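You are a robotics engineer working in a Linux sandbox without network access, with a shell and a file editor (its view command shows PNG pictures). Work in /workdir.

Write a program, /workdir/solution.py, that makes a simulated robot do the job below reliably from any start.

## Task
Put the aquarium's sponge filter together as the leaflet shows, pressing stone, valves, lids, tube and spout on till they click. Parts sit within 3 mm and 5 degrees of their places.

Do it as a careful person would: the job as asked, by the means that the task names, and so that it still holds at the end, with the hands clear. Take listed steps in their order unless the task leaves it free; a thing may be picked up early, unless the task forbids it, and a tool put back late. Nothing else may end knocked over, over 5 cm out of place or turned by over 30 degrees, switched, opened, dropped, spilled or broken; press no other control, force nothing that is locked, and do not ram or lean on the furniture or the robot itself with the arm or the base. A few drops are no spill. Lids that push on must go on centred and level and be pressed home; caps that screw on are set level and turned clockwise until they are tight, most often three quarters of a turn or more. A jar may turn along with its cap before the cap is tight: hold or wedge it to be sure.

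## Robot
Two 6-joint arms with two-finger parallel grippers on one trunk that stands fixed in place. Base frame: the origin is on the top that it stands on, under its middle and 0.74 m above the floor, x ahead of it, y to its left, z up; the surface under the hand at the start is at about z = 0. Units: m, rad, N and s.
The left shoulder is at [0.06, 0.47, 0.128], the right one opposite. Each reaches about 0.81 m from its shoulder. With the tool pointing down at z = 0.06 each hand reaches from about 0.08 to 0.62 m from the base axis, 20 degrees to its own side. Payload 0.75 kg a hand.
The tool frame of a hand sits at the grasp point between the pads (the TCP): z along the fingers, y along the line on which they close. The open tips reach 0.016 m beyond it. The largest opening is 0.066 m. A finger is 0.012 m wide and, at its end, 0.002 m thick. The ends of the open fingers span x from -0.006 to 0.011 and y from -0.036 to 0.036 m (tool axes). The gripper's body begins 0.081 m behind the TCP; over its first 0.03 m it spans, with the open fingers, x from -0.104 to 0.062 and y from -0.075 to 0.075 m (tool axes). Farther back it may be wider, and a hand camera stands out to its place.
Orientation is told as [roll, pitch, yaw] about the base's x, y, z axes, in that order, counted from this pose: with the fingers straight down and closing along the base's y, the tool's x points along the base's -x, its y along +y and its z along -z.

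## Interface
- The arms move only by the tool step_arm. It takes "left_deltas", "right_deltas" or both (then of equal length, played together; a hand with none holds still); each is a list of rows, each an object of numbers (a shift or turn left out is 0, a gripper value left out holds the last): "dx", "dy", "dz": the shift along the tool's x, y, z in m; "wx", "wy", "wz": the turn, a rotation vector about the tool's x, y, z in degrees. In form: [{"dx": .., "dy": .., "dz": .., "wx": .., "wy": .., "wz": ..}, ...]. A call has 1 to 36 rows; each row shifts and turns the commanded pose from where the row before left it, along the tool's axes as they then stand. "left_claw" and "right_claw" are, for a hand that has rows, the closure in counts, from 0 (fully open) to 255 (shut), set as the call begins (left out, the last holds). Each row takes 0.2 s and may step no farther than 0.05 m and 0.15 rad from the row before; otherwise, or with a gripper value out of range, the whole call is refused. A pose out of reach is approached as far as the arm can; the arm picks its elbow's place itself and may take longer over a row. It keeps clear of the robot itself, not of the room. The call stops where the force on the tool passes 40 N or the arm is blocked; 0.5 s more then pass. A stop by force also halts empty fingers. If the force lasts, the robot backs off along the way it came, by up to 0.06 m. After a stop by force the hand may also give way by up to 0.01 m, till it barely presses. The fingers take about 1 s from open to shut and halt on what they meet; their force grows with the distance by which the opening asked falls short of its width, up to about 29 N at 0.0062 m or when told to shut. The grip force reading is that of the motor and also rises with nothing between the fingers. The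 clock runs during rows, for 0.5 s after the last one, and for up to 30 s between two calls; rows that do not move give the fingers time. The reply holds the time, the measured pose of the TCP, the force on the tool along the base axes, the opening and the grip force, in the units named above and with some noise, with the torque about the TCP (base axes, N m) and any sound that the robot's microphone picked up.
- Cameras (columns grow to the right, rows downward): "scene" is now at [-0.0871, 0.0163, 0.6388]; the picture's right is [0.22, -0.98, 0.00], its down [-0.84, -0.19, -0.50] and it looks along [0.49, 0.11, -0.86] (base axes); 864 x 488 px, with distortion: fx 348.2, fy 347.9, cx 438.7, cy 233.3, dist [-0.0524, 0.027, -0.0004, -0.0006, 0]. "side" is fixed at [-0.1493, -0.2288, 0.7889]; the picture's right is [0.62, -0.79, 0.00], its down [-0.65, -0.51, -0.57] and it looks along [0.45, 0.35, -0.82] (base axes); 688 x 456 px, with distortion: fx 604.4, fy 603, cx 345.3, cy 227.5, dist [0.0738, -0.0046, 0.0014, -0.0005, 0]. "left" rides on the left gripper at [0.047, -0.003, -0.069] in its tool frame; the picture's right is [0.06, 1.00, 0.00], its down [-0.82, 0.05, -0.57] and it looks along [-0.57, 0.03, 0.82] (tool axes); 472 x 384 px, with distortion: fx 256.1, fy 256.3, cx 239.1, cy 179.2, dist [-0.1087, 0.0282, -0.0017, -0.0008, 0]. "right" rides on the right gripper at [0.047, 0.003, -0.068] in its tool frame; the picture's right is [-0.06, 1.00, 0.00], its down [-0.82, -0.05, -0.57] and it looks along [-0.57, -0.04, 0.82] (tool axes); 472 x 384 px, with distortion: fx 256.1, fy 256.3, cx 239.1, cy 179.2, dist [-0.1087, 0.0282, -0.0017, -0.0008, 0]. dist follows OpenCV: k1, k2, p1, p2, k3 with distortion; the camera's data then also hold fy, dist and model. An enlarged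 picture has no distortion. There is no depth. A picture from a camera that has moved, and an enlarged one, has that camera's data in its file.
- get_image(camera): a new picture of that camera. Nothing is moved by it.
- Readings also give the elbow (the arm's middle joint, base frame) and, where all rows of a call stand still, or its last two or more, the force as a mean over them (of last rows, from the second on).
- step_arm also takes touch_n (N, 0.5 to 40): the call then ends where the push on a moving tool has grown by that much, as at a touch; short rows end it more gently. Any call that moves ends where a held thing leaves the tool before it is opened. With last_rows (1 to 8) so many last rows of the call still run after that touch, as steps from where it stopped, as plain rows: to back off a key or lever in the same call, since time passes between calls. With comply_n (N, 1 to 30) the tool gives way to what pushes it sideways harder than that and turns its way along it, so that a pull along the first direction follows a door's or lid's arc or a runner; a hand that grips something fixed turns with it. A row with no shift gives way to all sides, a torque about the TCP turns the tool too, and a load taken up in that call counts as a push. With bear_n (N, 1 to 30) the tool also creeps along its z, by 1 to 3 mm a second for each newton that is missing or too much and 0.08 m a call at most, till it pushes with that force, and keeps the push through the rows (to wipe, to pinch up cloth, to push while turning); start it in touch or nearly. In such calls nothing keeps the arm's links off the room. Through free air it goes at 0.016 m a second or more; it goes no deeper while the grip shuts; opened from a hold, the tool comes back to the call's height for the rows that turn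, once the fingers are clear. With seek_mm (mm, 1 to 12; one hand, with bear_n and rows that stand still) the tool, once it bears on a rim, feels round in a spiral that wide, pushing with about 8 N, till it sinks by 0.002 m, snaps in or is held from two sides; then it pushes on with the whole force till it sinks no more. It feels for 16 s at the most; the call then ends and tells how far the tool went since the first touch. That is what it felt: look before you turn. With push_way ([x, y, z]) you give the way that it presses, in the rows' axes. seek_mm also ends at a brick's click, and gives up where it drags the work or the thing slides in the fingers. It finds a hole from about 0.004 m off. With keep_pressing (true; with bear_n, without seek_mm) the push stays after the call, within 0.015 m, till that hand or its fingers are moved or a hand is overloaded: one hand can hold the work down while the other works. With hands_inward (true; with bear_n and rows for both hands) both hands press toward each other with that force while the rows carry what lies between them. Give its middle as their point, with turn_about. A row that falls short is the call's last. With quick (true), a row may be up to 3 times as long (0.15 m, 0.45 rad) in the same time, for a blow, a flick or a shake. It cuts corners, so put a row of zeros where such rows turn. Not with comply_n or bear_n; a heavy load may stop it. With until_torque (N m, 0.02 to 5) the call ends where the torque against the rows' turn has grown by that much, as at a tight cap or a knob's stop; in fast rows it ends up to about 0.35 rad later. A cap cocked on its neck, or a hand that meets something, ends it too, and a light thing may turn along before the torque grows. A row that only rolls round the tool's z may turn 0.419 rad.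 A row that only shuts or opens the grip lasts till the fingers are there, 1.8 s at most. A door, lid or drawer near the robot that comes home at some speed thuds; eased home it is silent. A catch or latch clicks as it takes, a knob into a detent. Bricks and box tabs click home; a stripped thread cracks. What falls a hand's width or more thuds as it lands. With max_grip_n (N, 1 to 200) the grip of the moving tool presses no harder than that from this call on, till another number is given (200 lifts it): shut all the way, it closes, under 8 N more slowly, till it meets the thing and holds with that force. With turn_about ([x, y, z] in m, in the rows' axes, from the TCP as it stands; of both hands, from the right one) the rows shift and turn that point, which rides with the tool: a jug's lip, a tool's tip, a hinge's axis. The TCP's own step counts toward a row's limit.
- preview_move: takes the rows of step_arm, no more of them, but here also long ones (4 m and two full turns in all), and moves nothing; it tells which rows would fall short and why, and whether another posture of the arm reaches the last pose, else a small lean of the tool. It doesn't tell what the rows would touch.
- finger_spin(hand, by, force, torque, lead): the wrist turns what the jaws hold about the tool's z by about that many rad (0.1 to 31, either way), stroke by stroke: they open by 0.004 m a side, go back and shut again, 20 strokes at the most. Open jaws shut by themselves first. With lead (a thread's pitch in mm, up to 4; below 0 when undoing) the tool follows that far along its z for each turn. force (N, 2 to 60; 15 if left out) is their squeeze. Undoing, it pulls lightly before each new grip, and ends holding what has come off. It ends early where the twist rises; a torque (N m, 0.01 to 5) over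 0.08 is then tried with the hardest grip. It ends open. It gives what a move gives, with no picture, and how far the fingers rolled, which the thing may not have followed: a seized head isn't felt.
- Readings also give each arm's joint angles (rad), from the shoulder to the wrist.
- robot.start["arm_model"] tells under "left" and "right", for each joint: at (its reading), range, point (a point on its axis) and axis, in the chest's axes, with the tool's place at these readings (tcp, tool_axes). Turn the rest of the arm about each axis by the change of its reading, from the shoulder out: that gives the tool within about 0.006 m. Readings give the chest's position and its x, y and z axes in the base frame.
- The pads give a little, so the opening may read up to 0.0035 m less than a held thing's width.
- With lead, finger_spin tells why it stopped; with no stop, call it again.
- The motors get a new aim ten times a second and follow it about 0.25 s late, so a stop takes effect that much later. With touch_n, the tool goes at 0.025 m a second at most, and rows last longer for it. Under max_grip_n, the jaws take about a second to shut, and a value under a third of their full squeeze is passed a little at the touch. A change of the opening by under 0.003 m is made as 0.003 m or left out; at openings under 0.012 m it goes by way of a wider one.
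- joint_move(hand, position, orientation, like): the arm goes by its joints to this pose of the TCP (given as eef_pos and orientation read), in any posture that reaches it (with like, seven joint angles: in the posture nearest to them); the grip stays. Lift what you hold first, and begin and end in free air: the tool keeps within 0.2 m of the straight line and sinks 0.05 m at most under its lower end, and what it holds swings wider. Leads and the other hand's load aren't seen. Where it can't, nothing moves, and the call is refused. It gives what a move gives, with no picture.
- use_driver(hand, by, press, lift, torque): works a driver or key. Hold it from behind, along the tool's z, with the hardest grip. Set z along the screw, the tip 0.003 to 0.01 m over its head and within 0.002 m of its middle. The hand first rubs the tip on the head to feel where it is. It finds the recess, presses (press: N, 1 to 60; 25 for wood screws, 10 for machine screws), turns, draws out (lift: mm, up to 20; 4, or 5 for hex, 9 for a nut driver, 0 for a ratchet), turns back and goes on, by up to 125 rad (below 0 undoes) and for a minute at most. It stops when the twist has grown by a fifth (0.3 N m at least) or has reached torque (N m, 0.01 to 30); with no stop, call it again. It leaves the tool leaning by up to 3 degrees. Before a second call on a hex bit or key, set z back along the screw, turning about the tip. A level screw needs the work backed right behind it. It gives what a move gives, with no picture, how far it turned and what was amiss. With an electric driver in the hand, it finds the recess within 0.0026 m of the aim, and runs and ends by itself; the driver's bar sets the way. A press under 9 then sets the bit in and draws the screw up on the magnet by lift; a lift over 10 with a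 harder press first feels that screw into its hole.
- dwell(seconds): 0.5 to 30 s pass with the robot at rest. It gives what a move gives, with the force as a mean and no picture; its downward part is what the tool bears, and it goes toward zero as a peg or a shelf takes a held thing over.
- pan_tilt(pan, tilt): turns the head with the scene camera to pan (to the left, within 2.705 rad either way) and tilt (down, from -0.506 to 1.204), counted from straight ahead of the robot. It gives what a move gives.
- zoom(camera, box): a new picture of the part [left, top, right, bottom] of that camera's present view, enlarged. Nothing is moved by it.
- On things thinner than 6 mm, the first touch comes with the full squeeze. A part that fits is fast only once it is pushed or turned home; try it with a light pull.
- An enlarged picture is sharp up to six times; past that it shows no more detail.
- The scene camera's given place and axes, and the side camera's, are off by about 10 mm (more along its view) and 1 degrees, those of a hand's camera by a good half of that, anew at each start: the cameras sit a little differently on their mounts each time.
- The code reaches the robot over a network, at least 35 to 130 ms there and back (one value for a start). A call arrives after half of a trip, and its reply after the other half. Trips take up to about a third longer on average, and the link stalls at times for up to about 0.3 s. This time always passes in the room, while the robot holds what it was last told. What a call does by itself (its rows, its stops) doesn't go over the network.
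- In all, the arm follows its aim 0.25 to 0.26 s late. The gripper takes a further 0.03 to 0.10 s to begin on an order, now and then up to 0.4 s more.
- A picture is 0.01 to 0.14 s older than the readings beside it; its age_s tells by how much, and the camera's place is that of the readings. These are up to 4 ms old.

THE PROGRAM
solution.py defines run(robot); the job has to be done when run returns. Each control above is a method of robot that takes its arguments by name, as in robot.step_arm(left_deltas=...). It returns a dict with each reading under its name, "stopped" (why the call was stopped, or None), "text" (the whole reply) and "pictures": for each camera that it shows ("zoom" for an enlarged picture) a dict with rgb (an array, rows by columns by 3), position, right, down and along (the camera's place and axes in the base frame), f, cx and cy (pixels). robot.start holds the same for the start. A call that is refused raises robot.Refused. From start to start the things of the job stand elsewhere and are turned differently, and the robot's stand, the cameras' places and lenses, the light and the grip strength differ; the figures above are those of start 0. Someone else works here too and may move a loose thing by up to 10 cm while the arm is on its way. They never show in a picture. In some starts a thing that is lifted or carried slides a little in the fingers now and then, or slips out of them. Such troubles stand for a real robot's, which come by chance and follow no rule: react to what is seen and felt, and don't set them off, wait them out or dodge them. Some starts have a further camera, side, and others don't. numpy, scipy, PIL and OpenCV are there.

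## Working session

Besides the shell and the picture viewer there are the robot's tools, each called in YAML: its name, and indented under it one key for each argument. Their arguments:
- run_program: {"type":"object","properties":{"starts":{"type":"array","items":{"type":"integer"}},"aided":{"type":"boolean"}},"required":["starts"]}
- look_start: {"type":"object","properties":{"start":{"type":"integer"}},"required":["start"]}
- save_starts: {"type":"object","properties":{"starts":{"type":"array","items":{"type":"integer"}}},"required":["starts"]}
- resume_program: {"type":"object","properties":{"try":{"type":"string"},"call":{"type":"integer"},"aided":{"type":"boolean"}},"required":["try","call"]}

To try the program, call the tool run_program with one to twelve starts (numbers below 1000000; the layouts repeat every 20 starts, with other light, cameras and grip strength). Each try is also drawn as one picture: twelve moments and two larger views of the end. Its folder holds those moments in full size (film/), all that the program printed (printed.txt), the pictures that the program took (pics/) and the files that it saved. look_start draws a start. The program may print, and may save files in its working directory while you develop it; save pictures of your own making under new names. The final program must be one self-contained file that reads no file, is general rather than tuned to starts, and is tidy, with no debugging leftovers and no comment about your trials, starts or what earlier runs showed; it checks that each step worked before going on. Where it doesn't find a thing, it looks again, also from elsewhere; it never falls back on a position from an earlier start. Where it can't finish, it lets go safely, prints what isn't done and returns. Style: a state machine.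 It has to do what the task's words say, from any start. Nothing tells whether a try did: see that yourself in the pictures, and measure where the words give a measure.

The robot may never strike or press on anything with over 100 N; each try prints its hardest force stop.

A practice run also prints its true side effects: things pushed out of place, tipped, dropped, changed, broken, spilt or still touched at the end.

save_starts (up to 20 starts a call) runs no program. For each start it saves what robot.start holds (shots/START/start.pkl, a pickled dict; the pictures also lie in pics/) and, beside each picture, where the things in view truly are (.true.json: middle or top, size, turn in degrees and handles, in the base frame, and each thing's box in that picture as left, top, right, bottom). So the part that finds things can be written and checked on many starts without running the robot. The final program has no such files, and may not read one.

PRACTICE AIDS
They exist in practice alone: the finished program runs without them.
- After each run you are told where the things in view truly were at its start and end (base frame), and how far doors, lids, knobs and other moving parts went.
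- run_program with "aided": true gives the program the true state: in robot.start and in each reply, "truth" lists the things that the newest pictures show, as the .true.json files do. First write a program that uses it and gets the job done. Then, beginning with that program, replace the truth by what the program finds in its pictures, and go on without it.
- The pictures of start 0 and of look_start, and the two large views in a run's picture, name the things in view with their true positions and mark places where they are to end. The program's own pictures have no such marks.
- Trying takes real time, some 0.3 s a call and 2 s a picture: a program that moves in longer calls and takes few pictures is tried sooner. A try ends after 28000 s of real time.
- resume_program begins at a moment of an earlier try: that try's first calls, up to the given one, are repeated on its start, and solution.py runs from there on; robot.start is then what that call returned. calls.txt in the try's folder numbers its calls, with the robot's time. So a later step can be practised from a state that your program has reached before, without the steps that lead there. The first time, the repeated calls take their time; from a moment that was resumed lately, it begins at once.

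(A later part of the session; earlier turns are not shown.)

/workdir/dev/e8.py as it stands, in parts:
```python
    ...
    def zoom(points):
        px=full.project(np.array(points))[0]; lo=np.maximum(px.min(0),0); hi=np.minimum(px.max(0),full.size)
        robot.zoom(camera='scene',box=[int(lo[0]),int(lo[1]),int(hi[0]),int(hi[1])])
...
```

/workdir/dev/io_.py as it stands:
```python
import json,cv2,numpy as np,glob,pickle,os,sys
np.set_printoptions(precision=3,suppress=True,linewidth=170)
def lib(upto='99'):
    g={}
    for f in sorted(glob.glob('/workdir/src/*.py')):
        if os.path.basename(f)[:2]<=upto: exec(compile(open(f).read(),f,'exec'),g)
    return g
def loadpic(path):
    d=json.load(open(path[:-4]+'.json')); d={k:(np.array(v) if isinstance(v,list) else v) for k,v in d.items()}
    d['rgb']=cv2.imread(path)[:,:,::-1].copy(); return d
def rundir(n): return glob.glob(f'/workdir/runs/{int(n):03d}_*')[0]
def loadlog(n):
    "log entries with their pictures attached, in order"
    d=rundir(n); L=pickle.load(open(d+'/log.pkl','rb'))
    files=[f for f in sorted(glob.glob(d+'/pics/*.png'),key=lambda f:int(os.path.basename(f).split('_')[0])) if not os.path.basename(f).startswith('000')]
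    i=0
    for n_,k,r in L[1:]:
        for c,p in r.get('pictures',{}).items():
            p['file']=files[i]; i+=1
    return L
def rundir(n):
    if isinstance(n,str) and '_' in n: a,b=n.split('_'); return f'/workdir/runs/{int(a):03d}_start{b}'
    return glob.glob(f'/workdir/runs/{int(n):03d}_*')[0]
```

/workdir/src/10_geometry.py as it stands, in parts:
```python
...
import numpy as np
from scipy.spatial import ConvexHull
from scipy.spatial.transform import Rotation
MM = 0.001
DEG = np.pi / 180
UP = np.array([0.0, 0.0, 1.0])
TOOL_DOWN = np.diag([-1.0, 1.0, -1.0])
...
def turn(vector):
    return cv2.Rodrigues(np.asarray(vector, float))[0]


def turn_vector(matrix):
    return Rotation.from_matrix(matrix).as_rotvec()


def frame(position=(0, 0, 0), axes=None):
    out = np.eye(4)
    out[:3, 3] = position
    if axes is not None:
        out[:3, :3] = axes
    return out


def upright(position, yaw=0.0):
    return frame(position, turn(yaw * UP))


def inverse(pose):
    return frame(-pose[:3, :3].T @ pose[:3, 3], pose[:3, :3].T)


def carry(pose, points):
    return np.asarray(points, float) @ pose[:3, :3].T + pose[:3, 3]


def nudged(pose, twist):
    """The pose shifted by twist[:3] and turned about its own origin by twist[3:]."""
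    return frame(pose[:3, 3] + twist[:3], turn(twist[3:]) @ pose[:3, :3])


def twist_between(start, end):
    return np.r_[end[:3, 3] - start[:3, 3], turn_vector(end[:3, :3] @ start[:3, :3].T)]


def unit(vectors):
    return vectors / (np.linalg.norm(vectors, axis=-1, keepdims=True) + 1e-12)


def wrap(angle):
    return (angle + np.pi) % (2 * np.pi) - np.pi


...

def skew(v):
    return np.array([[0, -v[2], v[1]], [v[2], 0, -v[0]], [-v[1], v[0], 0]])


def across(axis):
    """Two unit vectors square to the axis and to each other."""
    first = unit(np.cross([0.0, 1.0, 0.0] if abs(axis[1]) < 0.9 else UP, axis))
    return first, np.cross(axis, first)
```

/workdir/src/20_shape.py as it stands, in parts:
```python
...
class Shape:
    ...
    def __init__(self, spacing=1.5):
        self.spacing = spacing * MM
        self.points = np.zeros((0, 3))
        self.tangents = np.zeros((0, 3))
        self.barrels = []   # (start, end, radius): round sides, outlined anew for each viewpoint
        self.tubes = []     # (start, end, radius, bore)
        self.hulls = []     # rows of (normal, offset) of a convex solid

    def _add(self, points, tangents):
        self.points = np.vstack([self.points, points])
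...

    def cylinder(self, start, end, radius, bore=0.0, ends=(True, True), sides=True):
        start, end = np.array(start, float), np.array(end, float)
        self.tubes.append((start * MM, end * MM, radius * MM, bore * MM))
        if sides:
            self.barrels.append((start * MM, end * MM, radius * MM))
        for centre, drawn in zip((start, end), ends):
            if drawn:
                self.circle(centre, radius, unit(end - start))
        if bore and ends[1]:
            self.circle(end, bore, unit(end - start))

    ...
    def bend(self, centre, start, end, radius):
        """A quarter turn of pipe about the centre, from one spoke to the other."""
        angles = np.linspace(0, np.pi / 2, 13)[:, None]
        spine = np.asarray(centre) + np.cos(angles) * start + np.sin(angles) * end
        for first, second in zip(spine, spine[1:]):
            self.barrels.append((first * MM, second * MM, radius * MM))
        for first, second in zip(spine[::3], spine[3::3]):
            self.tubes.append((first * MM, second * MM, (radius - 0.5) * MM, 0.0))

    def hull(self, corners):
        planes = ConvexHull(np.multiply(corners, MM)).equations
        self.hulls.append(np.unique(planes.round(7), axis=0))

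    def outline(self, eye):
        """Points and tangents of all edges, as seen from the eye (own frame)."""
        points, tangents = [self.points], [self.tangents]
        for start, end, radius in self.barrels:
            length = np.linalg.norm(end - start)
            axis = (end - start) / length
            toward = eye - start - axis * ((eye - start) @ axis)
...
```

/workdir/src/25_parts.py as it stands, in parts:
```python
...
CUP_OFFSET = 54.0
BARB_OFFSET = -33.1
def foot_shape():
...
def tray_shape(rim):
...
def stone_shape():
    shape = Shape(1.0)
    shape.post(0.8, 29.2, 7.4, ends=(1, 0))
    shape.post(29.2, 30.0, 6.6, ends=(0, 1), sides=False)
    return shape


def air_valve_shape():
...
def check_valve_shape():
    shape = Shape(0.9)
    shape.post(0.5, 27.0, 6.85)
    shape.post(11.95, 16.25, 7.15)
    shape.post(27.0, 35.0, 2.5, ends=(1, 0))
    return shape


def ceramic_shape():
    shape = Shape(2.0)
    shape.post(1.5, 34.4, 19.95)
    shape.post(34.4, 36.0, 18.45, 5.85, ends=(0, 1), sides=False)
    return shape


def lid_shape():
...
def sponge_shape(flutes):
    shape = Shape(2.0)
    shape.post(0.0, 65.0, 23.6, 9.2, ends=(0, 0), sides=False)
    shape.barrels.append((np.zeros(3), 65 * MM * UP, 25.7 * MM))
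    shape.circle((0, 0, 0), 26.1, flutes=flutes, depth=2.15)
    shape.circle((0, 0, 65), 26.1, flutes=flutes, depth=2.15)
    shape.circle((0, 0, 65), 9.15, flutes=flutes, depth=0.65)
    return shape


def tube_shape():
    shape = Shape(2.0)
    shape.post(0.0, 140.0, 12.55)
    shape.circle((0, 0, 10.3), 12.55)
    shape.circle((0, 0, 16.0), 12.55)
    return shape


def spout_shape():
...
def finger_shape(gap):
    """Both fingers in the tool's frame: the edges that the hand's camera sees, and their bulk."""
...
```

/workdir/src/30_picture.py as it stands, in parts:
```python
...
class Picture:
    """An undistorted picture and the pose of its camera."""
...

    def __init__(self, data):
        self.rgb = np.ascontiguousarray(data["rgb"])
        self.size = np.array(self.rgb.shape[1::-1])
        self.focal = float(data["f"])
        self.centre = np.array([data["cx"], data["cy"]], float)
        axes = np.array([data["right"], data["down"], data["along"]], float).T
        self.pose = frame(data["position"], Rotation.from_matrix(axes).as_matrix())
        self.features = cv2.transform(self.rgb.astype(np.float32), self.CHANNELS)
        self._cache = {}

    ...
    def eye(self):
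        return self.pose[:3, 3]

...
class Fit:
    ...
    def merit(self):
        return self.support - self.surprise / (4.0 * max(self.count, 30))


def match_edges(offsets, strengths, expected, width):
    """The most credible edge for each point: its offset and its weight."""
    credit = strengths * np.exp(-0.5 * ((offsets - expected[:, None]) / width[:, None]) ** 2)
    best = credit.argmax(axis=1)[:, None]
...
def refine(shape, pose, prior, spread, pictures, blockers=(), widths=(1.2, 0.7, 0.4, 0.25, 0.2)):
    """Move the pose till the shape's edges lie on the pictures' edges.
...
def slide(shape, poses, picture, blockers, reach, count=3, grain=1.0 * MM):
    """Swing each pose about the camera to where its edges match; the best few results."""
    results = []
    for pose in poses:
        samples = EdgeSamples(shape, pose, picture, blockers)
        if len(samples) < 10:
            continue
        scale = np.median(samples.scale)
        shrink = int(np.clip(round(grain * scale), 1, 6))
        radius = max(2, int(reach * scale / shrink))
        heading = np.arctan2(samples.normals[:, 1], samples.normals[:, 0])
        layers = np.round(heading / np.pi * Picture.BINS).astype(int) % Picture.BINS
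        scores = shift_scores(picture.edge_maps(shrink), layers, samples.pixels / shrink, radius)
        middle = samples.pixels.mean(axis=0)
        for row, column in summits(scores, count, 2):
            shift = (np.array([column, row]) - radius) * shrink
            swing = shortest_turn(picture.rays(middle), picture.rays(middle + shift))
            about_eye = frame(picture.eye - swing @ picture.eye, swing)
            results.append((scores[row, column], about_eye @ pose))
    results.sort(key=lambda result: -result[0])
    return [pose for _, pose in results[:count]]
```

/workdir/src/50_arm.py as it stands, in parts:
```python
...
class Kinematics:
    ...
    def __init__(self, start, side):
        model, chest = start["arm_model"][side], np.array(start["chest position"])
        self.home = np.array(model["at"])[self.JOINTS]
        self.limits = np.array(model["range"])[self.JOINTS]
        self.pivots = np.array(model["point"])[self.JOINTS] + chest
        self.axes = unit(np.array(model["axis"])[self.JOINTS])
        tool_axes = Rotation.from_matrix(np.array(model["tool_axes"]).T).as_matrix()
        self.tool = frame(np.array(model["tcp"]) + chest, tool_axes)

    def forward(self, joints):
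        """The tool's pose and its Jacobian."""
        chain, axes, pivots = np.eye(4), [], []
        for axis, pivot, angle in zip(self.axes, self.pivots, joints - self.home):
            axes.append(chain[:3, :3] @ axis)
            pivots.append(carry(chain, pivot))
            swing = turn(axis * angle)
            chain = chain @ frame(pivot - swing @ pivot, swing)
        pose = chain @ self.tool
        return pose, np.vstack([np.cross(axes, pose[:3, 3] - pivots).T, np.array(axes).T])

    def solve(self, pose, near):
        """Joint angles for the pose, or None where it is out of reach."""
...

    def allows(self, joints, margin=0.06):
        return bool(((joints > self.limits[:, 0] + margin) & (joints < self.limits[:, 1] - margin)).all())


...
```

View /tmp/m1.png

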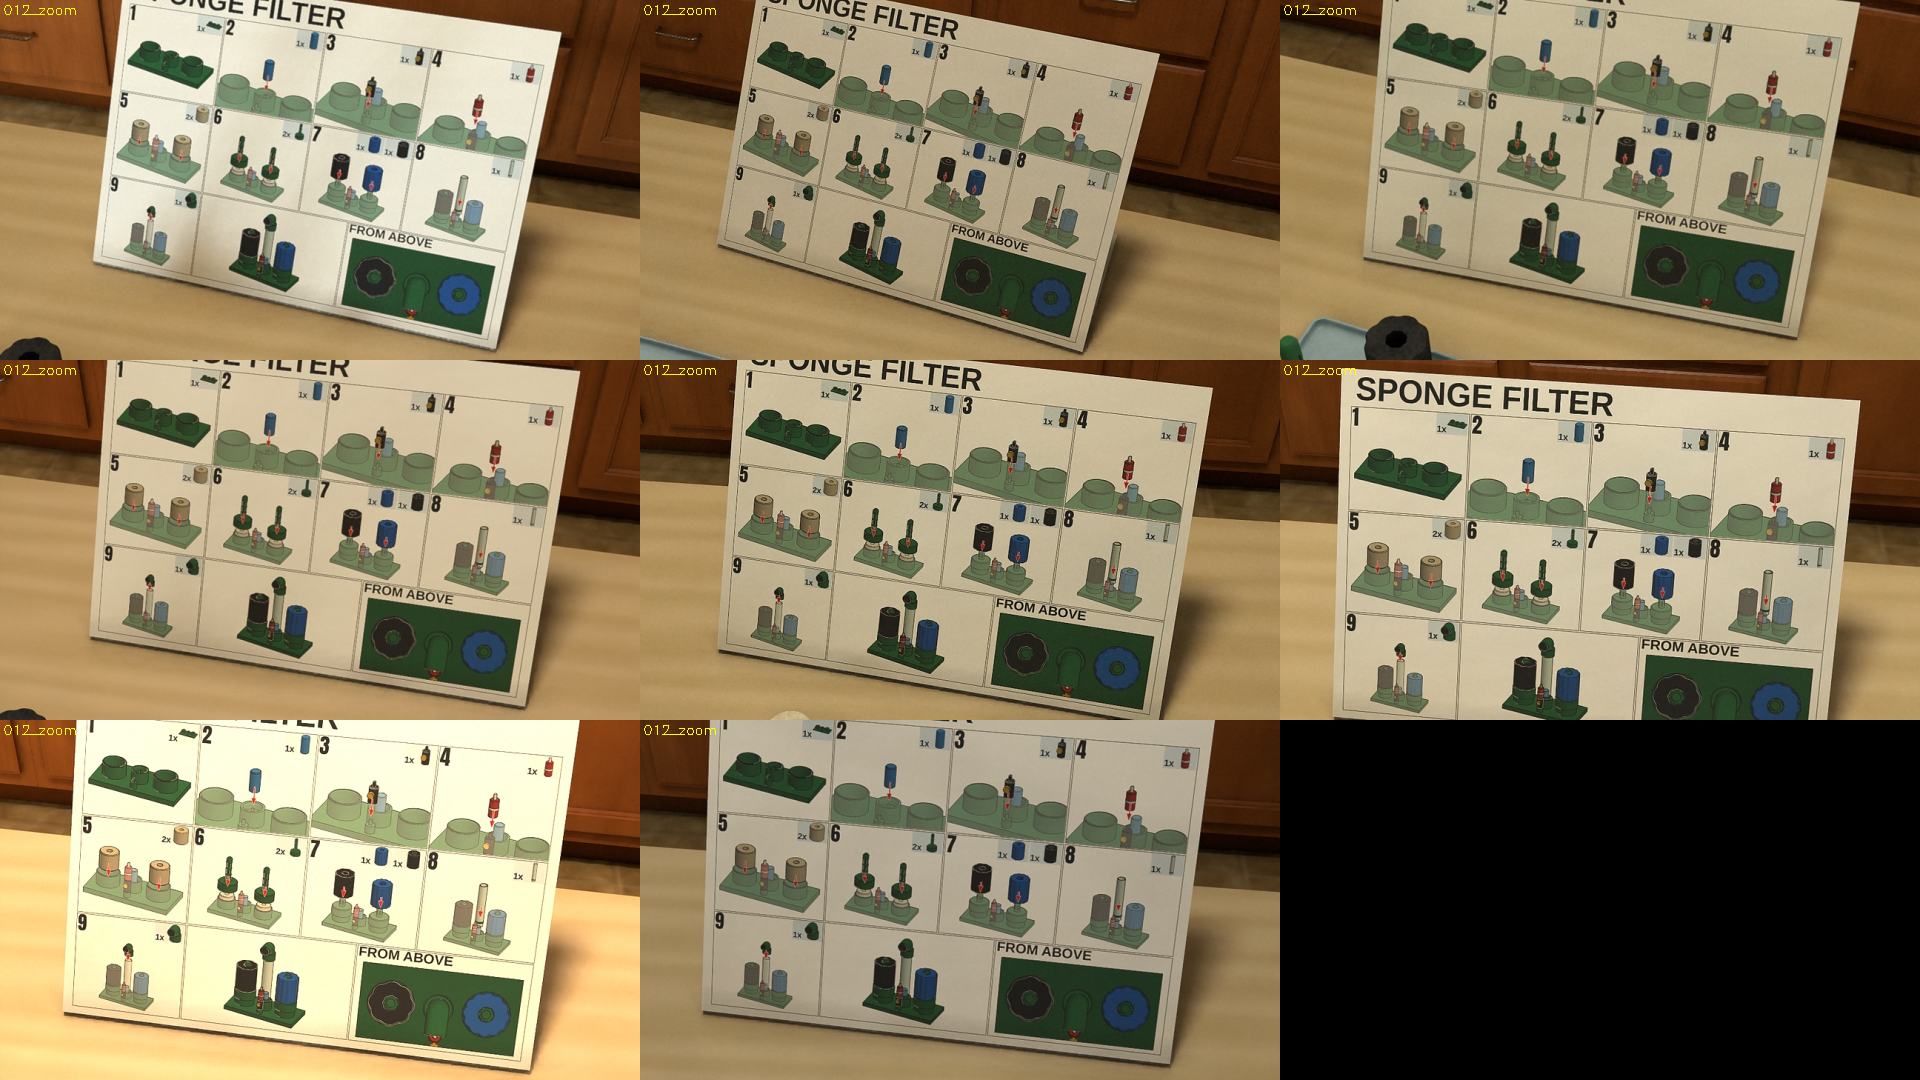

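View /tmp/m.png

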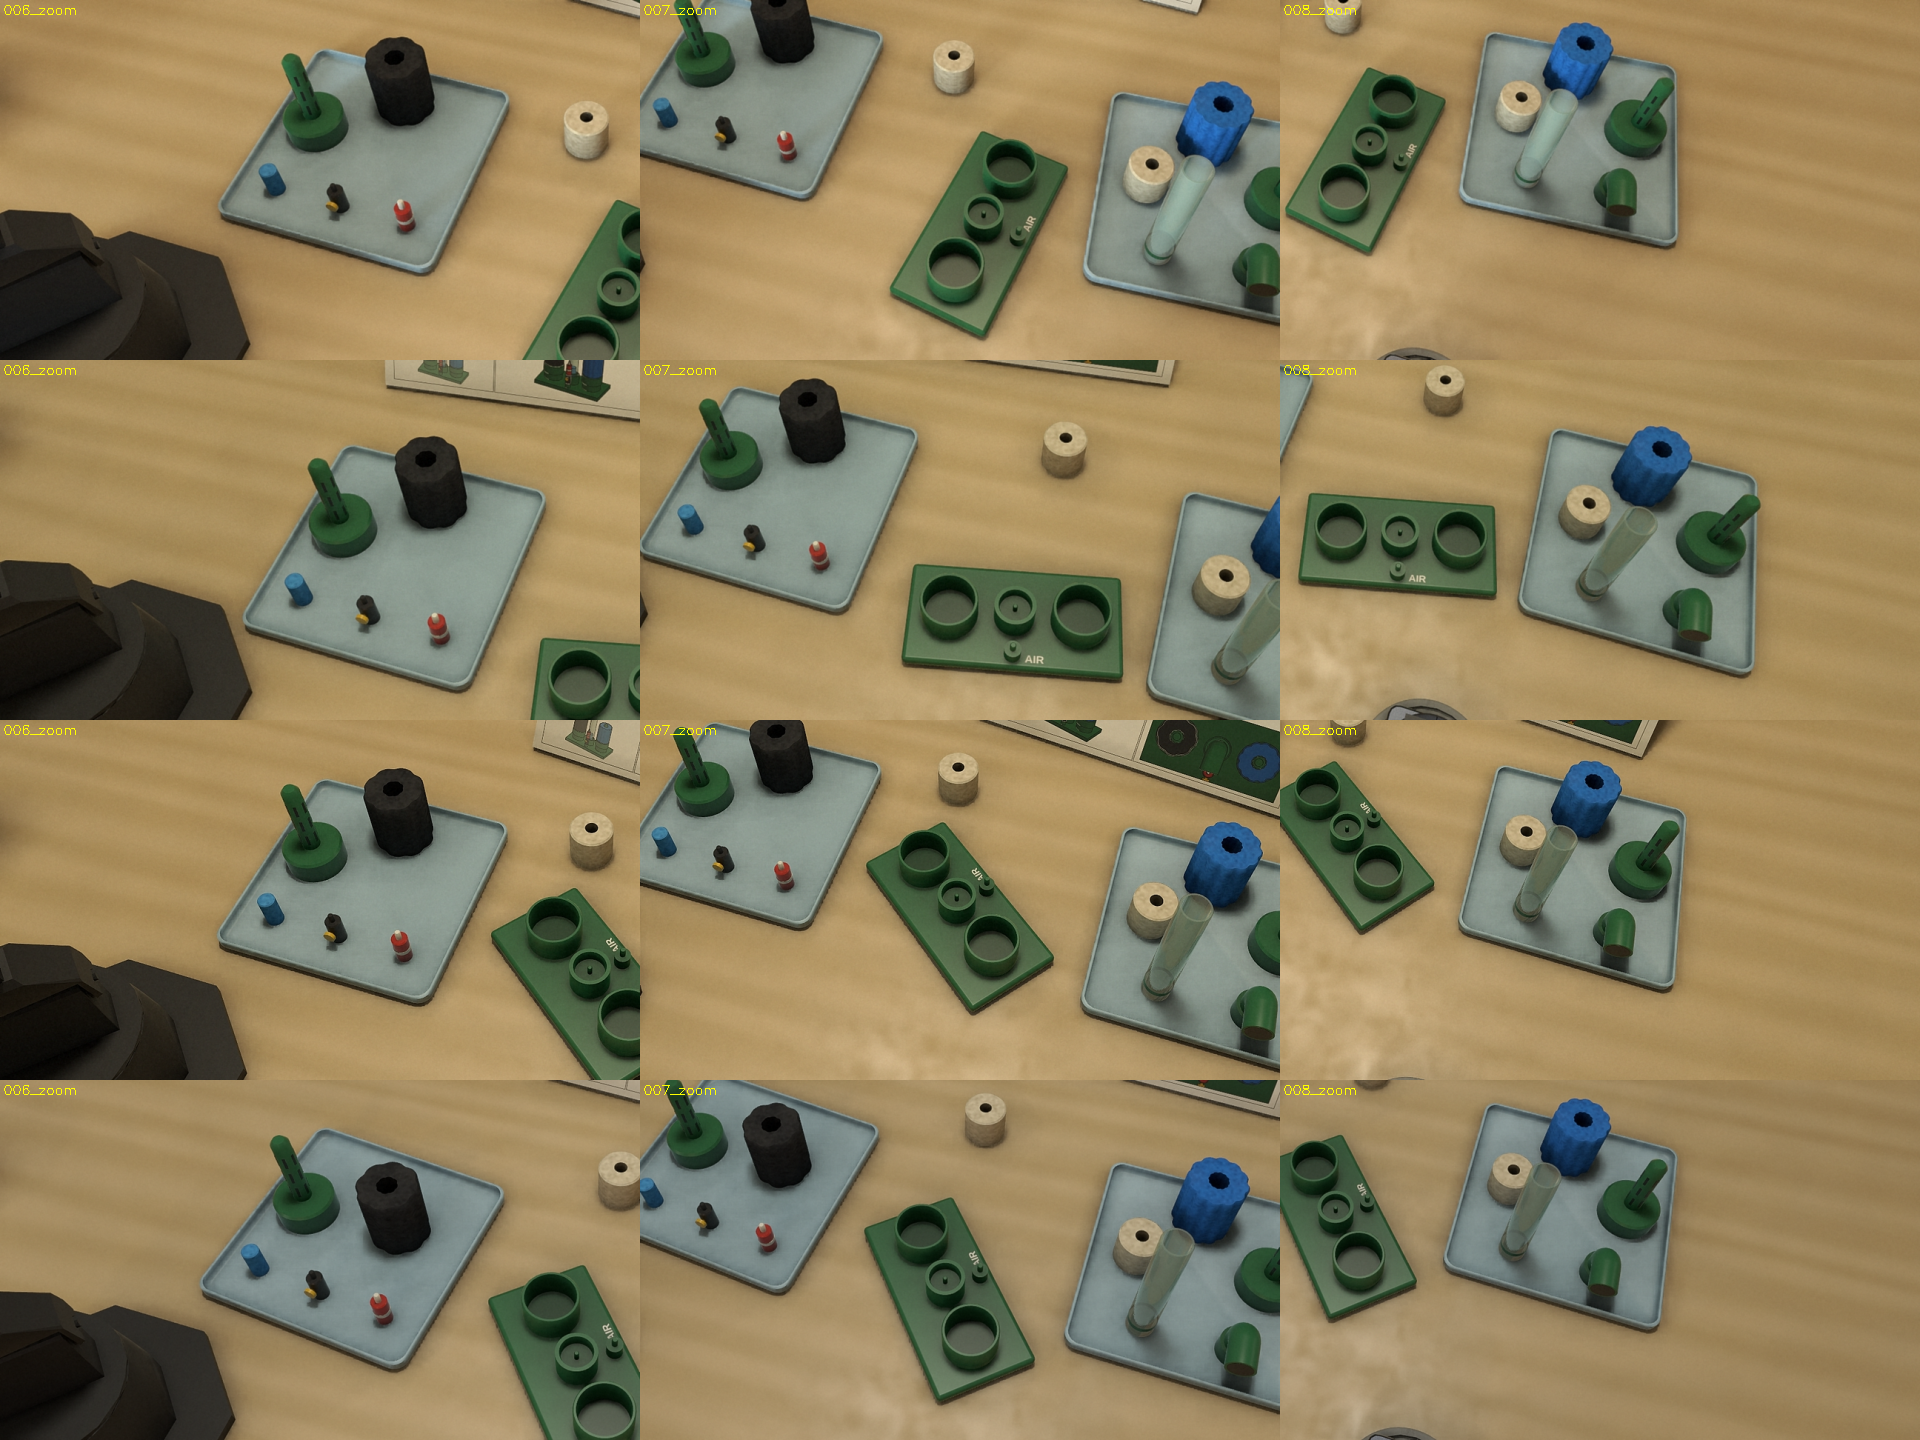

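```bash
cd /workdir && python3 - <<'E'
s=open('src/10_geometry.py').read()
s=s.replace("from scipy.spatial import ConvexHull","from scipy.linalg import block_diag\nfrom scipy.spatial import ConvexHull")
s=s.replace('''def skew(v):
    return np.array([[0, -v[2], v[1]], [v[2], 0, -v[0]], [-v[1], v[0], 0]])
''','''def lever(arm):
    """The matrix that tells a twist about one point as a twist about a point `arm` farther on."""
    out = np.eye(6)
    out[:3, 3:] = np.cross(arm, np.eye(3))
    return out


def both(axes):
    """The rotation applied to both halves of a twist."""
    return block_diag(axes, axes)


def scatter(shifts, turns):
    """A covariance from standard deviations in millimetres and degrees."""
    return np.diag(np.r_[np.ones(3) * shifts * MM, np.ones(3) * turns * DEG] ** 2)


def raised(pose, height):
    return frame(height * UP) @ pose


def swung(pose, axes, pivot):
    """The pose turned by the rotation matrix about a point."""
    return frame(pivot - axes @ pivot, axes) @ pose
''')
open('src/10_geometry.py','w').write(s)
s=open('src/30_picture.py').read()
s=s.replace('''            about_eye = frame(picture.eye - swing @ picture.eye, swing)
            results.append((scores[row, column], about_eye @ pose))''','''            results.append((scores[row, column], swung(pose, swing, picture.eye)))''')
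open('src/30_picture.py','w').write(s)
s=open('src/20_shape.py').read()
s=s.replace('''        self.hulls = []     # rows of (normal, offset) of a convex solid
''','''        self.hulls = []     # rows of (normal, offset) of a convex solid
        self.lumps = []     # corner points that enclose each solid
''')
s=s.replace('''        if sides:
            self.barrels.append((start * MM, end * MM, radius * MM))
        for centre''','''        self._enclose(start, end, radius)
        if sides:
            self.barrels.append((start * MM, end * MM, radius * MM))
        for centre''')
s=s.replace('''            self.tubes.append((first * MM, second * MM, (radius - 0.5) * MM, 0.0))
''','''            self.tubes.append((first * MM, second * MM, (radius - 0.5) * MM, 0.0))
            self._enclose(first, second, radius)
''')
s=s.replace('''        self.hulls.append(np.unique(planes.round(7), axis=0))
''','''        self.hulls.append(np.unique(planes.round(7), axis=0))
        self.lumps.append(np.multiply(corners, MM))

    def _enclose(self, start, end, radius):
        angles = np.arange(12) * np.pi / 6
        ring = radius * np.c_[np.cos(angles), np.sin(angles)] @ across(unit(end - start))
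        self.lumps.append(np.vstack([start + ring, end + ring]) * MM)
''')
open('src/20_shape.py','w').write(s)
s=open('src/25_parts.py').read()
s=s.replace('''    shape.barrels.append((np.zeros(3), 65 * MM * UP, 25.7 * MM))
''','''    shape.barrel((0, 0, 0), (0, 0, 65), 25.7)
''')
open('src/25_parts.py','w').write(s)
s=open('src/20_shape.py').read()
s=s.replace('''        self._enclose(start, end, radius)
        if sides:
            self.barrels.append((start * MM, end * MM, radius * MM))
''','''        if sides:
            self.barrel(start, end, radius)
        else:
            self._enclose(start, end, radius)
''')
s=s.replace('''    def cylinder(self''','''    def barrel(self, start, end, radius):
        start, end = np.array(start, float), np.array(end, float)
        self.barrels.append((start * MM, end * MM, radius * MM))
        self._enclose(start, end, radius)

    def cylinder(self''')
s=s.replace('''            self.barrels.append((first * MM, second * MM, radius * MM))
''','''            self.barrel(first, second, radius)
''').replace('''            self._enclose(first, second, radius)
''','')
open('src/20_shape.py','w').write(s)
E
cat > src/26_kinds.py <<'E'


class Kind:
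    """A sort of thing: its shape, and how it is held (millimetres, newtons)."""

    def __init__(self, name, shape, hold=0.0, width=0.0, squeeze=200.0, period=0.0, keyed=False):
        self.name, self.shape = name, shape
        self.hold = hold * MM        # height of the TCP over the underside
        self.width = width * MM      # between the pads
        self.squeeze = squeeze
        self.period = period * DEG   # turn after which it looks the same; 0 for a round thing
        self.keyed = keyed           # whether it has to face a certain way on the foot
        self.corners = np.vstack(shape.lumps)
        self.middle = (self.corners.min(axis=0) + self.corners.max(axis=0)) / 2
        self.extent = np.linalg.norm(self.corners - self.middle, axis=1).max()
        self.height = self.corners[:, 2].max()
        self.radius = np.linalg.norm(self.corners[:, :2], axis=1).max()


FOOT = Kind("foot", foot_shape(), period=360)
LOW_TRAY = Kind("small parts tray", tray_shape(12.0), period=90)
DEEP_TRAY = Kind("rinsing tray", tray_shape(22.0), period=90)
STONE = Kind("air stone", stone_shape(), hold=30, width=14)
AIR_VALVE = Kind("air valve", air_valve_shape(), hold=24, width=13, period=360, keyed=True)
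CHECK_VALVE = Kind("check valve", check_valve_shape(), hold=24, width=13)
CERAMIC = Kind("ceramic block", ceramic_shape(), hold=43, width=39)
LID = Kind("strainer lid", lid_shape(), hold=45, width=16)
BLACK_SPONGE = Kind("black sponge", sponge_shape(8), hold=56, width=50, squeeze=8, period=45)
BLUE_SPONGE = Kind("blue sponge", sponge_shape(12), hold=56, width=50, squeeze=8, period=30)
TUBE = Kind("lift tube", tube_shape(), hold=110, width=24)
SPOUT = Kind("spout", spout_shape(), hold=22, width=30, period=360, keyed=True)


class Step:
    """One part of the leaflet and its place on the foot (millimetres)."""

    def __init__(self, kind, seat, travel, host=None, clicks=True):
        self.kind, self.host, self.clicks = kind, host, clicks
        self.seat = frame(np.multiply(seat, MM))
        self.travel = travel * MM    # from where it can first touch down to its seat
        self.part = None
        self.done = False


def leaflet():
    """The steps in their order. Knob and outlet point along the foot's -y, as their own -y do."""
    stone = Step(STONE, (0, 0, 24.2), 9.7)
    air_valve = Step(AIR_VALVE, (0, BARB_OFFSET, 23.9), 9.0)
    check_valve = Step(CHECK_VALVE, (0, BARB_OFFSET, 48.9), 9.0, air_valve)
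    sides = (-CUP_OFFSET, CUP_OFFSET)
    ceramics = [Step(CERAMIC, (x, 0, 11.5), 26.5, clicks=False) for x in sides]
    lids = [Step(LID, (x, 0, 28.0), 19.5) for x in sides]
    sponges = [Step(kind, (x, 0, 52.0), 71.0, lid, clicks=False)
               for kind, x, lid in zip((BLACK_SPONGE, BLUE_SPONGE), sides, lids)]
    tube = Step(TUBE, (0, 0, 24.2), 30.0)
    spout = Step(SPOUT, (0, 0, 150.0), 14.2, tube)
    return [stone, air_valve, check_valve, *ceramics, *lids, *sponges, tube, spout]
E
cat > src/40_chart.py <<'E'


# ---------------------------------------------------------------------------
# The chart: one Kalman filter over the things' poses and the cameras' errors
# ---------------------------------------------------------------------------

class Chart:
    def __init__(self):
        self.covariance = np.zeros((0, 0))
        self.members = []
        self.things = []

    def enrol(self, member, spread):
        member.slot = slice(len(self.covariance), len(self.covariance) + 6)
        self.members.append(member)
        self.covariance = block_diag(self.covariance, spread)

    def forget(self, member, spread, keep=0.0):
        """Blend what is known of the member's six numbers into a fresh spread."""
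        self.covariance[member.slot] *= keep
        self.covariance[:, member.slot] *= keep
        self.loosen(member, (1 - keep ** 2) * spread)

    def loosen(self, member, spread):
        self.covariance[member.slot, member.slot] += spread

    def columns(self, member, block):
        out = np.zeros((6, len(self.covariance)))
        out[:, member.slot] = block
        return out

    def blockers(self, thing, picture):
        """The other solids that stand near the line of sight to the thing."""
        found = picture.source.own_blockers()
        aim = thing.middle - picture.eye
        for other in self.things:
            if other is not thing and other.known:
                toward = other.middle - picture.eye
                apart = np.arccos(np.clip(unit(aim) @ unit(toward), -1, 1))
                spans = thing.kind.extent / np.linalg.norm(aim) + other.kind.extent / np.linalg.norm(toward)
                if apart < 1.2 * spans:
                    joined = other.root is thing.root
                    found.append((other.kind.shape, other.pose, (-0.3 if joined else 0.5) * MM))
        return found

    def expectation(self, thing, picture):
        """How the errors move the thing in the picture, and the covariance that this gives."""
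        origin = thing.pose[:3, 3]
        moves = thing.sensitivity(origin) - picture.source.sensitivity(origin)
        sight = thing.middle - picture.eye
        noise = scatter(0.12, 0.12 * MM / thing.kind.extent / DEG)
        noise[:3, :3] += np.outer(sight, sight) * 0.003 ** 2
        return moves, moves @ self.covariance @ moves.T + noise

    def match(self, thing, pictures):
        """The best fit of the thing near where the chart has it. The pictures share one viewpoint."""
        for picture in pictures:
            picture.pose = picture.source.camera
        picture, shape, prior = pictures[0], thing.kind.shape, thing.pose
        spread = self.expectation(thing, picture)[1]
        blockers = self.blockers(thing, picture)
        sight = thing.middle - picture.eye
        along, sideways = unit(sight), np.array(across(unit(sight)))
        at_middle = (lever(thing.middle - prior[:3, 3]) @ spread @ lever(thing.middle - prior[:3, 3]).T)[:3, :3]
        reach = 3 * np.sqrt(np.linalg.eigvalsh(sideways @ at_middle @ sideways.T)[-1])
        depth = np.sqrt(along @ at_middle @ along)
        depths = (0, -1.4 * depth, 1.4 * depth) if depth > 0.02 * np.linalg.norm(sight) else (0,)
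        spin = np.sqrt(prior[:3, 2] @ spread[3:, 3:] @ prior[:3, 2])
        pitch = min(2.5 * MM / thing.kind.radius, thing.kind.period / 3)
        turns = int(min(2 * spin, thing.kind.period / 2) / pitch) if pitch else 0
        trials = [frame(shift * along) @ prior @ upright((0, 0, 0), index * pitch)
                  for shift in depths for index in range(-turns, turns + 1)]
        guesses = [prior] + slide(shape, trials, picture, blockers, reach + 2 * MM, min(2 * len(trials), 5))
        rough = [refine(shape, guess, prior, spread, pictures, blockers, (1.6, 1.0, 0.5)) for guess in guesses]
        best = max(rough, key=lambda fit: fit.merit)
        return refine(shape, best.pose, prior, spread, pictures, blockers, (0.4, 0.25, 0.2))

    def absorb(self, thing, picture, fit):
        moves, spread = self.expectation(thing, picture)
        gain = np.linalg.solve(spread, moves @ self.covariance).T
        correction = gain @ twist_between(thing.pose, fit.pose)
        self.covariance -= gain @ (spread - fit.covariance) @ gain.T
        self.covariance = (self.covariance + self.covariance.T) / 2
        for member in self.members:
            member.correct(correction[member.slot])

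    def observe(self, thing, pictures, slack=None):
        """Find the thing in the pictures and learn from it; if need be, with so much more slack."""
        fit = self.match(thing, pictures)
        if slack is not None and (fit.support < 0.6 or fit.surprise > 20):
            before = self.covariance.copy()
            self.loosen(thing, slack)
            wider = self.match(thing, pictures)
            if wider.credible and wider.merit > fit.merit + 0.04:
                fit = wider
            else:
                self.covariance = before
        if fit.credible:
            self.absorb(thing, pictures[0], fit)
        return fit.credible


class Drift:
    """An unknown small twist between a reading and the truth."""

    def __init__(self, chart, spread):
        self.twist, self.spread = np.zeros(6), spread
        chart.enrol(self, spread)

    def correct(self, twist):
        self.twist = self.twist + twist


class Thing:
    """A thing that lies loose (no carrier), sits in a hand or sits on the foot."""

    def __init__(self, chart, kind):
        self.chart, self.kind = chart, kind
        self.carrier, self.relative = None, np.eye(4)
        self.known = False
        chart.enrol(self, scatter(1, 1))
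        chart.things.append(self)

    def put(self, pose, spread, carrier=None):
        """Set the pose anew; pose and spread are told in the carrier's frame."""
        self.carrier, self.relative, self.known = carrier, pose, True
        self.chart.forget(self, spread)

    def correct(self, twist):
        self.relative = nudged(self.relative, twist)

    @property
    def pose(self):
        return self.carrier.pose @ self.relative if self.carrier else self.relative

    @property
    def root(self):
        return self.carrier or self

    @property
    def middle(self):
        return carry(self.pose, self.kind.middle)

    @property
    def corners(self):
        return carry(self.pose, self.kind.corners)

    def sensitivity(self, point):
        """How the chart's errors move a frame that is fixed to the thing at this point."""
        own = lever(point - self.pose[:3, 3])
        if not self.carrier:
            return self.chart.columns(self, own)
        return self.chart.columns(self, own @ both(self.carrier.pose[:3, :3])) + self.carrier.sensitivity(point)
E
python3 - <<'E'
s=open('/workdir/src/30_picture.py').read()
s=s.replace('''    def __init__(self, data):
        self.rgb''','''    def __init__(self, data, source=None):
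        self.source = source
        self.rgb''')
s=s.replace('''        return self.support - self.surprise / (4.0 * max(self.count, 30))
''','''        return self.support - self.surprise / (4.0 * max(self.count, 30))

    @property
    def credible(self):
        return self.count >= 20 and self.support > 0.42 and self.surprise < 45
''')
open('/workdir/src/30_picture.py','w').write(s)
s=open('/workdir/src/50_arm.py').read()
a=s.index('    def allows(self')
s=s[:a]+'''    def posture(self, pose, stretch=0.98):
        """Elbow-up joint angles for the pose, clear of the joints' limits; or None."""
        wrist = carry(pose @ inverse(self.tool), self.pivots[4]) - self.pivots[1]
        if not 0.17 < np.linalg.norm(wrist) < stretch * self.span:
            return None
        guess = np.array([np.arctan2(wrist[1], wrist[0]) * self.axes[0, 2], 0.0, 1.5, 0.0, 1.5, 0.0])
        guess[5] = turn_vector(self.forward(guess)[0][:3, :3].T @ pose[:3, :3])[2] * (self.axes[5] @ self.tool[:3, 2])
        joints = self.solve(pose, guess)
        if joints is None:
            return None
        joints[5] = wrap(joints[5])
        inside = (joints > self.limits[:, 0] + 0.05) & (joints < self.limits[:, 1] - 0.05)
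        return joints if inside.all() and abs(joints[3]) < 1.2 and joints[4] > 0.25 else None


class Arm:
    """One arm, in the coordinates of its readings."""

    FRICTION = np.array([3.6, 8.5, 7.0, 2.0, 2.3, 4.0]) * 1e-3   # by how much each joint lags, rad
    WIDEST = 0.066

    def __init__(self, robot, side):
        self.robot, self.side = robot, side
        self.kinematics = Kinematics(robot.start, side)
        self.lead = np.zeros(6)
        self.sounds = []
        self.note(robot.start)

    def note(self, reply):
        """Take over the readings of a reply."""
        side = self.side
        axes = Rotation.from_euler("xyz", reply[side + "_orientation"]).as_matrix() @ TOOL_DOWN
        self.reading = frame(reply[side + "_eef_pos"], axes)
        told = np.array(reply[side + "_joint angles"])[Kinematics.JOINTS]
        solved = self.kinematics.solve(self.reading, told)
        self.joints = solved if solved is not None and np.abs(solved - told).max() < 0.02 else told
        self.gap = reply[side + "_finger_gap"]
        self.force = np.array(reply[side + "_ft_force"])
        self.stopped = reply["stopped"]
        self.reply = reply

    def call(self, rows, gap=None, **options):
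        options[self.side + "_deltas"] = rows
        if gap is not None:
            options[self.side + "_claw"] = int(round(255 * np.clip(1 - gap / self.WIDEST, 0, 1)))
        self.note(self.robot.step_arm(**options))

    def rows(self, start, end):
        """Rows from one set of commanded joint angles to the next."""
        step = inverse(self.kinematics.forward(start)[0]) @ self.kinematics.forward(end)[0]
        shift, swing = step[:3, 3], turn_vector(step[:3, :3])
        if np.linalg.norm(shift) > 0.049 or np.linalg.norm(swing) > 0.148:
            return self.rows(start, (start + end) / 2) + self.rows((start + end) / 2, end)
        return [dict(zip(("dx", "dy", "dz", "wx", "wy", "wz"), map(float, np.r_[shift, swing / DEG])))]

    def line(self, start, end, stride):
        """Joint angles along a straight path between two sets of joint angles."""
        def unrolled(joints):
            return self.kinematics.forward(np.r_[joints[:5], 0.0])[0]

        first = unrolled(start)
        twist = twist_between(first, unrolled(end))
        swing = abs(end[5] - start[5]) + np.linalg.norm(twist[3:])
        count = int(max(1, np.ceil(np.linalg.norm(twist[:3]) / stride), np.ceil(swing / 0.135)))
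        path = []
        for share in np.arange(1, count) / count:
            blend = start + share * (end - start)
            joints = self.kinematics.solve(nudged(first, share * twist), np.r_[blend[:5], 0.0])
            usable = joints is not None and np.abs(joints[:5] - blend[:5]).max() < 0.8
            path.append(np.r_[joints[:5], joints[5] + blend[5]] if usable else blend)
        return path + [end]

    def follow(self, path, rest=1, **options):
        """Move through the joint angles, leading each joint by its friction. False if stopped."""
        path = list(path)
        while path:
            lead, before, rows = self.lead, self.joints, []
            while path and len(rows) < 28:
                joints = path.pop(0)
                change = joints - before
                ahead = lead + np.clip(np.abs(change) / 6e-4, 0, 1) * (np.sign(change) * self.FRICTION - lead)
                rows += self.rows(before + lead, joints + ahead)
                lead, before = ahead, joints
            self.call(rows + [{}] * rest, **options)
            self.lead = np.clip(before + lead - self.joints, -self.FRICTION, self.FRICTION)
            if self.stopped:
                return False
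        return True

    def trim(self, goal, point, give):
        """Work a point of the tool onto the goal, moving as few of the sticky joints as will do.

        `give` tells the errors that are good enough, in the goal's twist at that point.
        """
        weights = 1 / np.asarray(give)
        for _ in range(10):
            now, jacobian = self.kinematics.forward(self.joints)
            error = weights * twist_between(now @ frame(point), goal @ frame(point))
            if np.linalg.norm(error[:2]) < 1 and np.abs(error[2:]).max() < 1:
                return True
            jacobian = weights[:, None] * (lever(now[:3, :3] @ point) @ jacobian)
            options = []
            for chosen in itertools.islice(itertools.product((False, True), repeat=6), 1, None):
                change, chosen = np.zeros(6), np.array(chosen)
                used = jacobian[:, chosen]
                change[chosen] = np.linalg.solve(used.T @ used + 1e2 * np.eye(chosen.sum()), used.T @ error)
                jolt = chosen * np.where(change * self.lead < 0, 1.4e-3, 0.8e-3)
                cost = np.sum((jacobian @ change - error) ** 2) + np.sum((jacobian * jolt) ** 2)
                options.append((cost, change))
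            change = min(options, key=lambda option: option[0])[1]
            if not self.follow([self.joints + change / 2, self.joints + change]):
                break
        return False
'''
s=s.replace('''        self.tool = frame(np.array(model["tcp"]) + chest, tool_axes)
''','''        self.tool = frame(np.array(model["tcp"]) + chest, tool_axes)
        self.span = np.linalg.norm(self.pivots[[2, 4]] - self.pivots[[1, 2]], axis=1).sum()
''').replace('''            swing = turn(axis * angle)
            chain = chain @ frame(pivot - swing @ pivot, swing)''','''            chain = chain @ swung(np.eye(4), turn(axis * angle), pivot)''')
open('/workdir/src/50_arm.py','w').write(s)
E
cat > src/55_hand.py <<'E'


# ---------------------------------------------------------------------------
# The cameras, and the hands in the chart's coordinates
# ---------------------------------------------------------------------------

class Lens:
    """Takes enlarged pictures of given points with one of the robot's cameras."""

    def __init__(self, robot, name):
        self.robot, self.name = robot, name
        data = robot.start["pictures"][name]
        self.size = np.array(data["rgb"].shape[1::-1])
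        self.focal, self.centre = data["f"], np.array([data["cx"], data["cy"]])
        self.bulge = data.get("dist", (0.0, 0.0))[:2]

    def frame_up(self, camera, points, margin):
        """The box of the camera's view that holds the points, with a margin in metres."""
        local = carry(inverse(camera), points)
        depth = np.maximum(local[:, 2:], 0.02)
        flat = np.clip(local[:, :2] / depth, -1.3, 1.3)
        square = (flat ** 2).sum(axis=1, keepdims=True)
        pixels = self.centre + self.focal * flat * (1 + self.bulge[0] * square + self.bulge[1] * square ** 2)
        low = np.clip((pixels - self.focal * margin / depth).min(axis=0), 0, self.size)
        high = np.clip((pixels + self.focal * margin / depth).max(axis=0), 0, self.size)
        half = self.size * max(((high - low) / self.size).max(), 1 / 6) / 2
        middle = np.clip((low + high) / 2, half, self.size - half)
        return np.r_[middle - half, middle + half]

    def shoot(self, box, source):
        reply = self.robot.zoom(camera=self.name, box=[int(round(edge)) for edge in box])
        return Picture(reply["pictures"]["zoom"], source)


class Hand(Arm):
    """An arm with its camera. Its true pose is its reading plus two drifts: one that holds
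    everywhere (turning with the waist) and one that belongs to the present posture."""

    def __init__(self, robot, side, chart):
        super().__init__(robot, side)
        self.chart, self.lens = chart, Lens(robot, side)
        self.given_mount = inverse(self.reading) @ Picture(robot.start["pictures"][side]).pose
        self.mount = self.given_mount
        self.steady, self.local = Drift(chart, scatter(6, 4)), Drift(chart, scatter(2.2, 0.8))
        self.last_look = self.reading

    def waist_axes(self, pose):
        outward = pose[:3, 3] - self.kinematics.pivots[0]
        return both(turn(np.arctan2(outward[1], outward[0]) * UP))

    def drift(self, reading):
        return self.waist_axes(reading) @ (self.steady.twist + self.local.twist)

    @property
    def pose(self):
        return nudged(self.reading, self.drift(self.reading))

    @property
    def camera(self):
        return self.pose @ self.mount

    def reading_for(self, pose):
        return nudged(pose, -self.drift(nudged(pose, -self.drift(pose))))

    def sensitivity(self, point):
        block = lever(point - self.pose[:3, 3]) @ self.waist_axes(self.reading)
        return self.chart.columns(self.steady, block) + self.chart.columns(self.local, block)

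    def own_blockers(self):
        return [(finger_shape(self.gap), self.pose, 0.8 * MM)]

    def calibrate(self):
        """Find how the camera really sits on the hand, from the open fingers' edges."""
        fingers = finger_shape(self.gap)
        fingers.hulls = []
        picture = self.lens.shoot(self.lens.frame_up(self.given_mount, fingers.points, 10 * MM), self)
        picture.pose = self.given_mount
        trials = [frame(picture.eye * (1 - scale)) for scale in (0.86, 0.93, 1.0, 1.07, 1.14)]
        fits = [refine(fingers, guess, np.eye(4), scatter(5, 0.5), [picture], (), (2, 1.5, 1, 0.7, 0.5, 0.3, 0.2))
                for guess in slide(fingers, trials, picture, (), 18 * MM, 5)]
        best = max(fits, key=lambda fit: fit.merit, default=None)
        if best is None or best.support < 0.7:
            return False
        self.mount = inverse(best.pose) @ self.given_mount
        return True

    def look(self, points, margin):
        """An enlarged picture of the points."""
        picture = self.lens.shoot(self.lens.frame_up(self.camera, points, margin), self)
        self.reading = picture.pose @ inverse(self.given_mount)
        change = twist_between(self.last_look, self.reading)
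        distance = np.linalg.norm(change / [0.2, 0.2, 0.2, 0.25, 0.25, 2.5])
        keep = np.exp(-distance ** 2 / 2)
        self.chart.forget(self.local, self.local.spread, keep)
        self.local.twist = keep * self.local.twist
        self.last_look = self.reading
        picture.pose = self.camera
        return picture

    def posture(self, pose, stretch=0.98):
        return self.kinematics.posture(self.reading_for(pose), stretch)

    def leaning_posture(self, pose, pivot):
        """Joint angles for the pose, leant about the pivot as far as the reach demands."""
        outward = unit((pivot - self.kinematics.pivots[0]) * (1, 1, 0))
        for lean in np.arange(0, 42, 3) * DEG:
            joints = self.posture(swung(pose, turn(lean * np.cross(outward, UP)), pivot), 0.985)
            if joints is not None:
                return joints
        return None

    def move(self, pose, stride=0.03, **options):
        """Go straight to a pose nearby, keeping the posture."""
        joints = self.kinematics.solve(self.reading_for(pose), self.joints)
        return joints is not None and self.follow(self.line(self.joints, joints, stride), **options)

    def settle(self, pose, point=(0, 0, 0), sideways=0.6, upward=1.2):
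        """Bring a point of the tool to its place in the pose, within so many millimetres."""
        give = np.r_[np.array([sideways, sideways, upward]) * MM, np.array([0.7, 0.7, 1.0]) * DEG]
        return self.trim(self.reading_for(pose), np.asarray(point, float), give)
E
cat > src/60_terrain.py <<'E'


# ---------------------------------------------------------------------------
# Room for the hand
# ---------------------------------------------------------------------------

def gripper_points(gap):
    """Points on the lower side of the fingers, the camera and the body (tool frame)."""
    def sheet(xs, ys, z, pitch):
        grids = [np.linspace(low, high, int((high - low) / pitch) + 2) for low, high in (xs, ys)]
        return [(x, y, z) for x, y in itertools.product(*grids)]

    points, half = [], gap / MM / 2
    levels = np.arange(16, -81, -6)
    outline = [np.interp(-levels, (-16, 8, 40, 65), sizes) for sizes in
               ((-2, -10, -22, -24), (10, 14, 22, 26), (0, 2, 4, 4), (2, 13, 30, 42))]
    for z, back, front, inner, outer in zip(levels, *outline):
        finger = np.array(sheet((back, front), (half + inner, half + outer), z, 8))
        points += [*finger, *finger * (1, -1, 1)]
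    points += sheet((28, 68), (-24, 24), -55, 8) + sheet((-104, 62), (-75, 75), -81, 8)
    for z in range(-95, -140, -14):
        points += [point for point in sheet((-104, 68), (-75, 75), z, 8)
                   if point[0] in (-104, 68) or abs(point[1]) == 75]
    return np.array(points) * MM


class Terrain:
    """A map of how high things stand on the table."""

    CELL = 2 * MM
    ORIGIN = np.array([-0.15, -0.75])
    CELLS = (750, 450)
    MARGINS = np.array([0, 2, 4, 6, 10, 14, 20, 28]) * MM

    def __init__(self, things):
        self.heights = np.zeros(self.CELLS, np.float32)
        ring = np.array([(np.cos(angle), np.sin(angle), 0) for angle in np.arange(12) * np.pi / 6])
        lumps = [0.055 * ring + 0.03 * UP, 0.03 * ring + 0.6 * UP]   # the robot's own mast
        lumps += [carry(thing.pose, lump) for thing in things for lump in thing.kind.shape.lumps]
        for lump in sorted(lumps, key=lambda lump: lump[:, 2].max()):
            cv2.fillConvexPoly(self.heights, cv2.convexHull(self.cells(lump)), float(lump[:, 2].max()))
        self._grown = {}

    def cells(self, points):
        cells = np.round((np.asarray(points)[..., :2] - self.ORIGIN) / self.CELL).astype(np.int32)
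        return np.clip(cells, 0, np.array(self.CELLS[::-1], np.int32) - 1)

    def height(self, points, margin):
        """The highest top within the margin of each point."""
        size = 2 * int(round(margin / self.CELL)) + 1
        if size not in self._grown:
            self._grown[size] = cv2.dilate(self.heights, cv2.getStructuringElement(cv2.MORPH_ELLIPSE, (size, size)))
        cells = self.cells(points)
        return self._grown[size][cells[..., 1], cells[..., 0]]

    def clearance(self, points):
        """How far the points keep from everything, on their way straight down to where they are."""
        clear = -self.CELL
        for margin in self.MARGINS:
            tops = self.height(points, margin)
            if (points[:, 2] < tops + np.where(tops > 0, margin / 2, 0)).any():
                break
            clear = margin
        return clear

    def lift_needed(self, points, margin):
        """By how much the points have to rise to pass over everything by the margin."""
        return (self.height(points, margin) + margin - points[..., 2]).max()
E
python3 - <<'E'
import sys; sys.path.insert(0,'/workdir/dev')
from io_ import *
globals().update(lib('69'))
print(lever(np.array([1.,2,3]))@np.r_[0,0,0,0,0,1],np.cross([0,0,1],[1,2,3]))
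s=pickle.load(open('/workdir/shots/0/start.pkl','rb')); K=Kinematics(s,'left'); print(K.span,s['pictures']['left'].keys())
for y in(0,90,-90,180,130): print(K.posture(frame((0.25,0.1,0.05),turn(y*DEG*UP)@TOOL_DOWN)))
K=Kinematics(s,'right')
for y in(0,90,-90,180,130): print(K.posture(frame((0.25,-0.1,0.05),turn(y*DEG*UP)@TOOL_DOWN)))
print(len(gripper_points(0.04)))
E
```

```text
[-2.  1.  0.  0.  0.  1.] [-2  1  0]
0.6058612968466262 dict_keys(['position', 'right', 'down', 'along', 'f', 'cx', 'cy', 'fy', 'dist', 'model', 'age_s', 'rgb'])
[1.096 0.326 1.744 0.001 1.072 1.095]
[1.096 0.325 1.745 0.    1.071 2.666]
[ 1.097  0.326  1.743 -0.     1.073 -0.475]
[ 1.097  0.326  1.744 -0.001  1.071 -2.045]
[ 1.097  0.325  1.745 -0.     1.071 -2.918]
[1.096 0.326 1.744 0.001 1.072 1.095]
[ 1.097  0.326  1.743 -0.001  1.073 -0.475]
[1.096 0.326 1.744 0.    1.071 2.666]
[ 1.097  0.326  1.744 -0.001  1.072 -2.045]
[ 1.097  0.326  1.744 -0.001  1.072 -1.173]
1762
```

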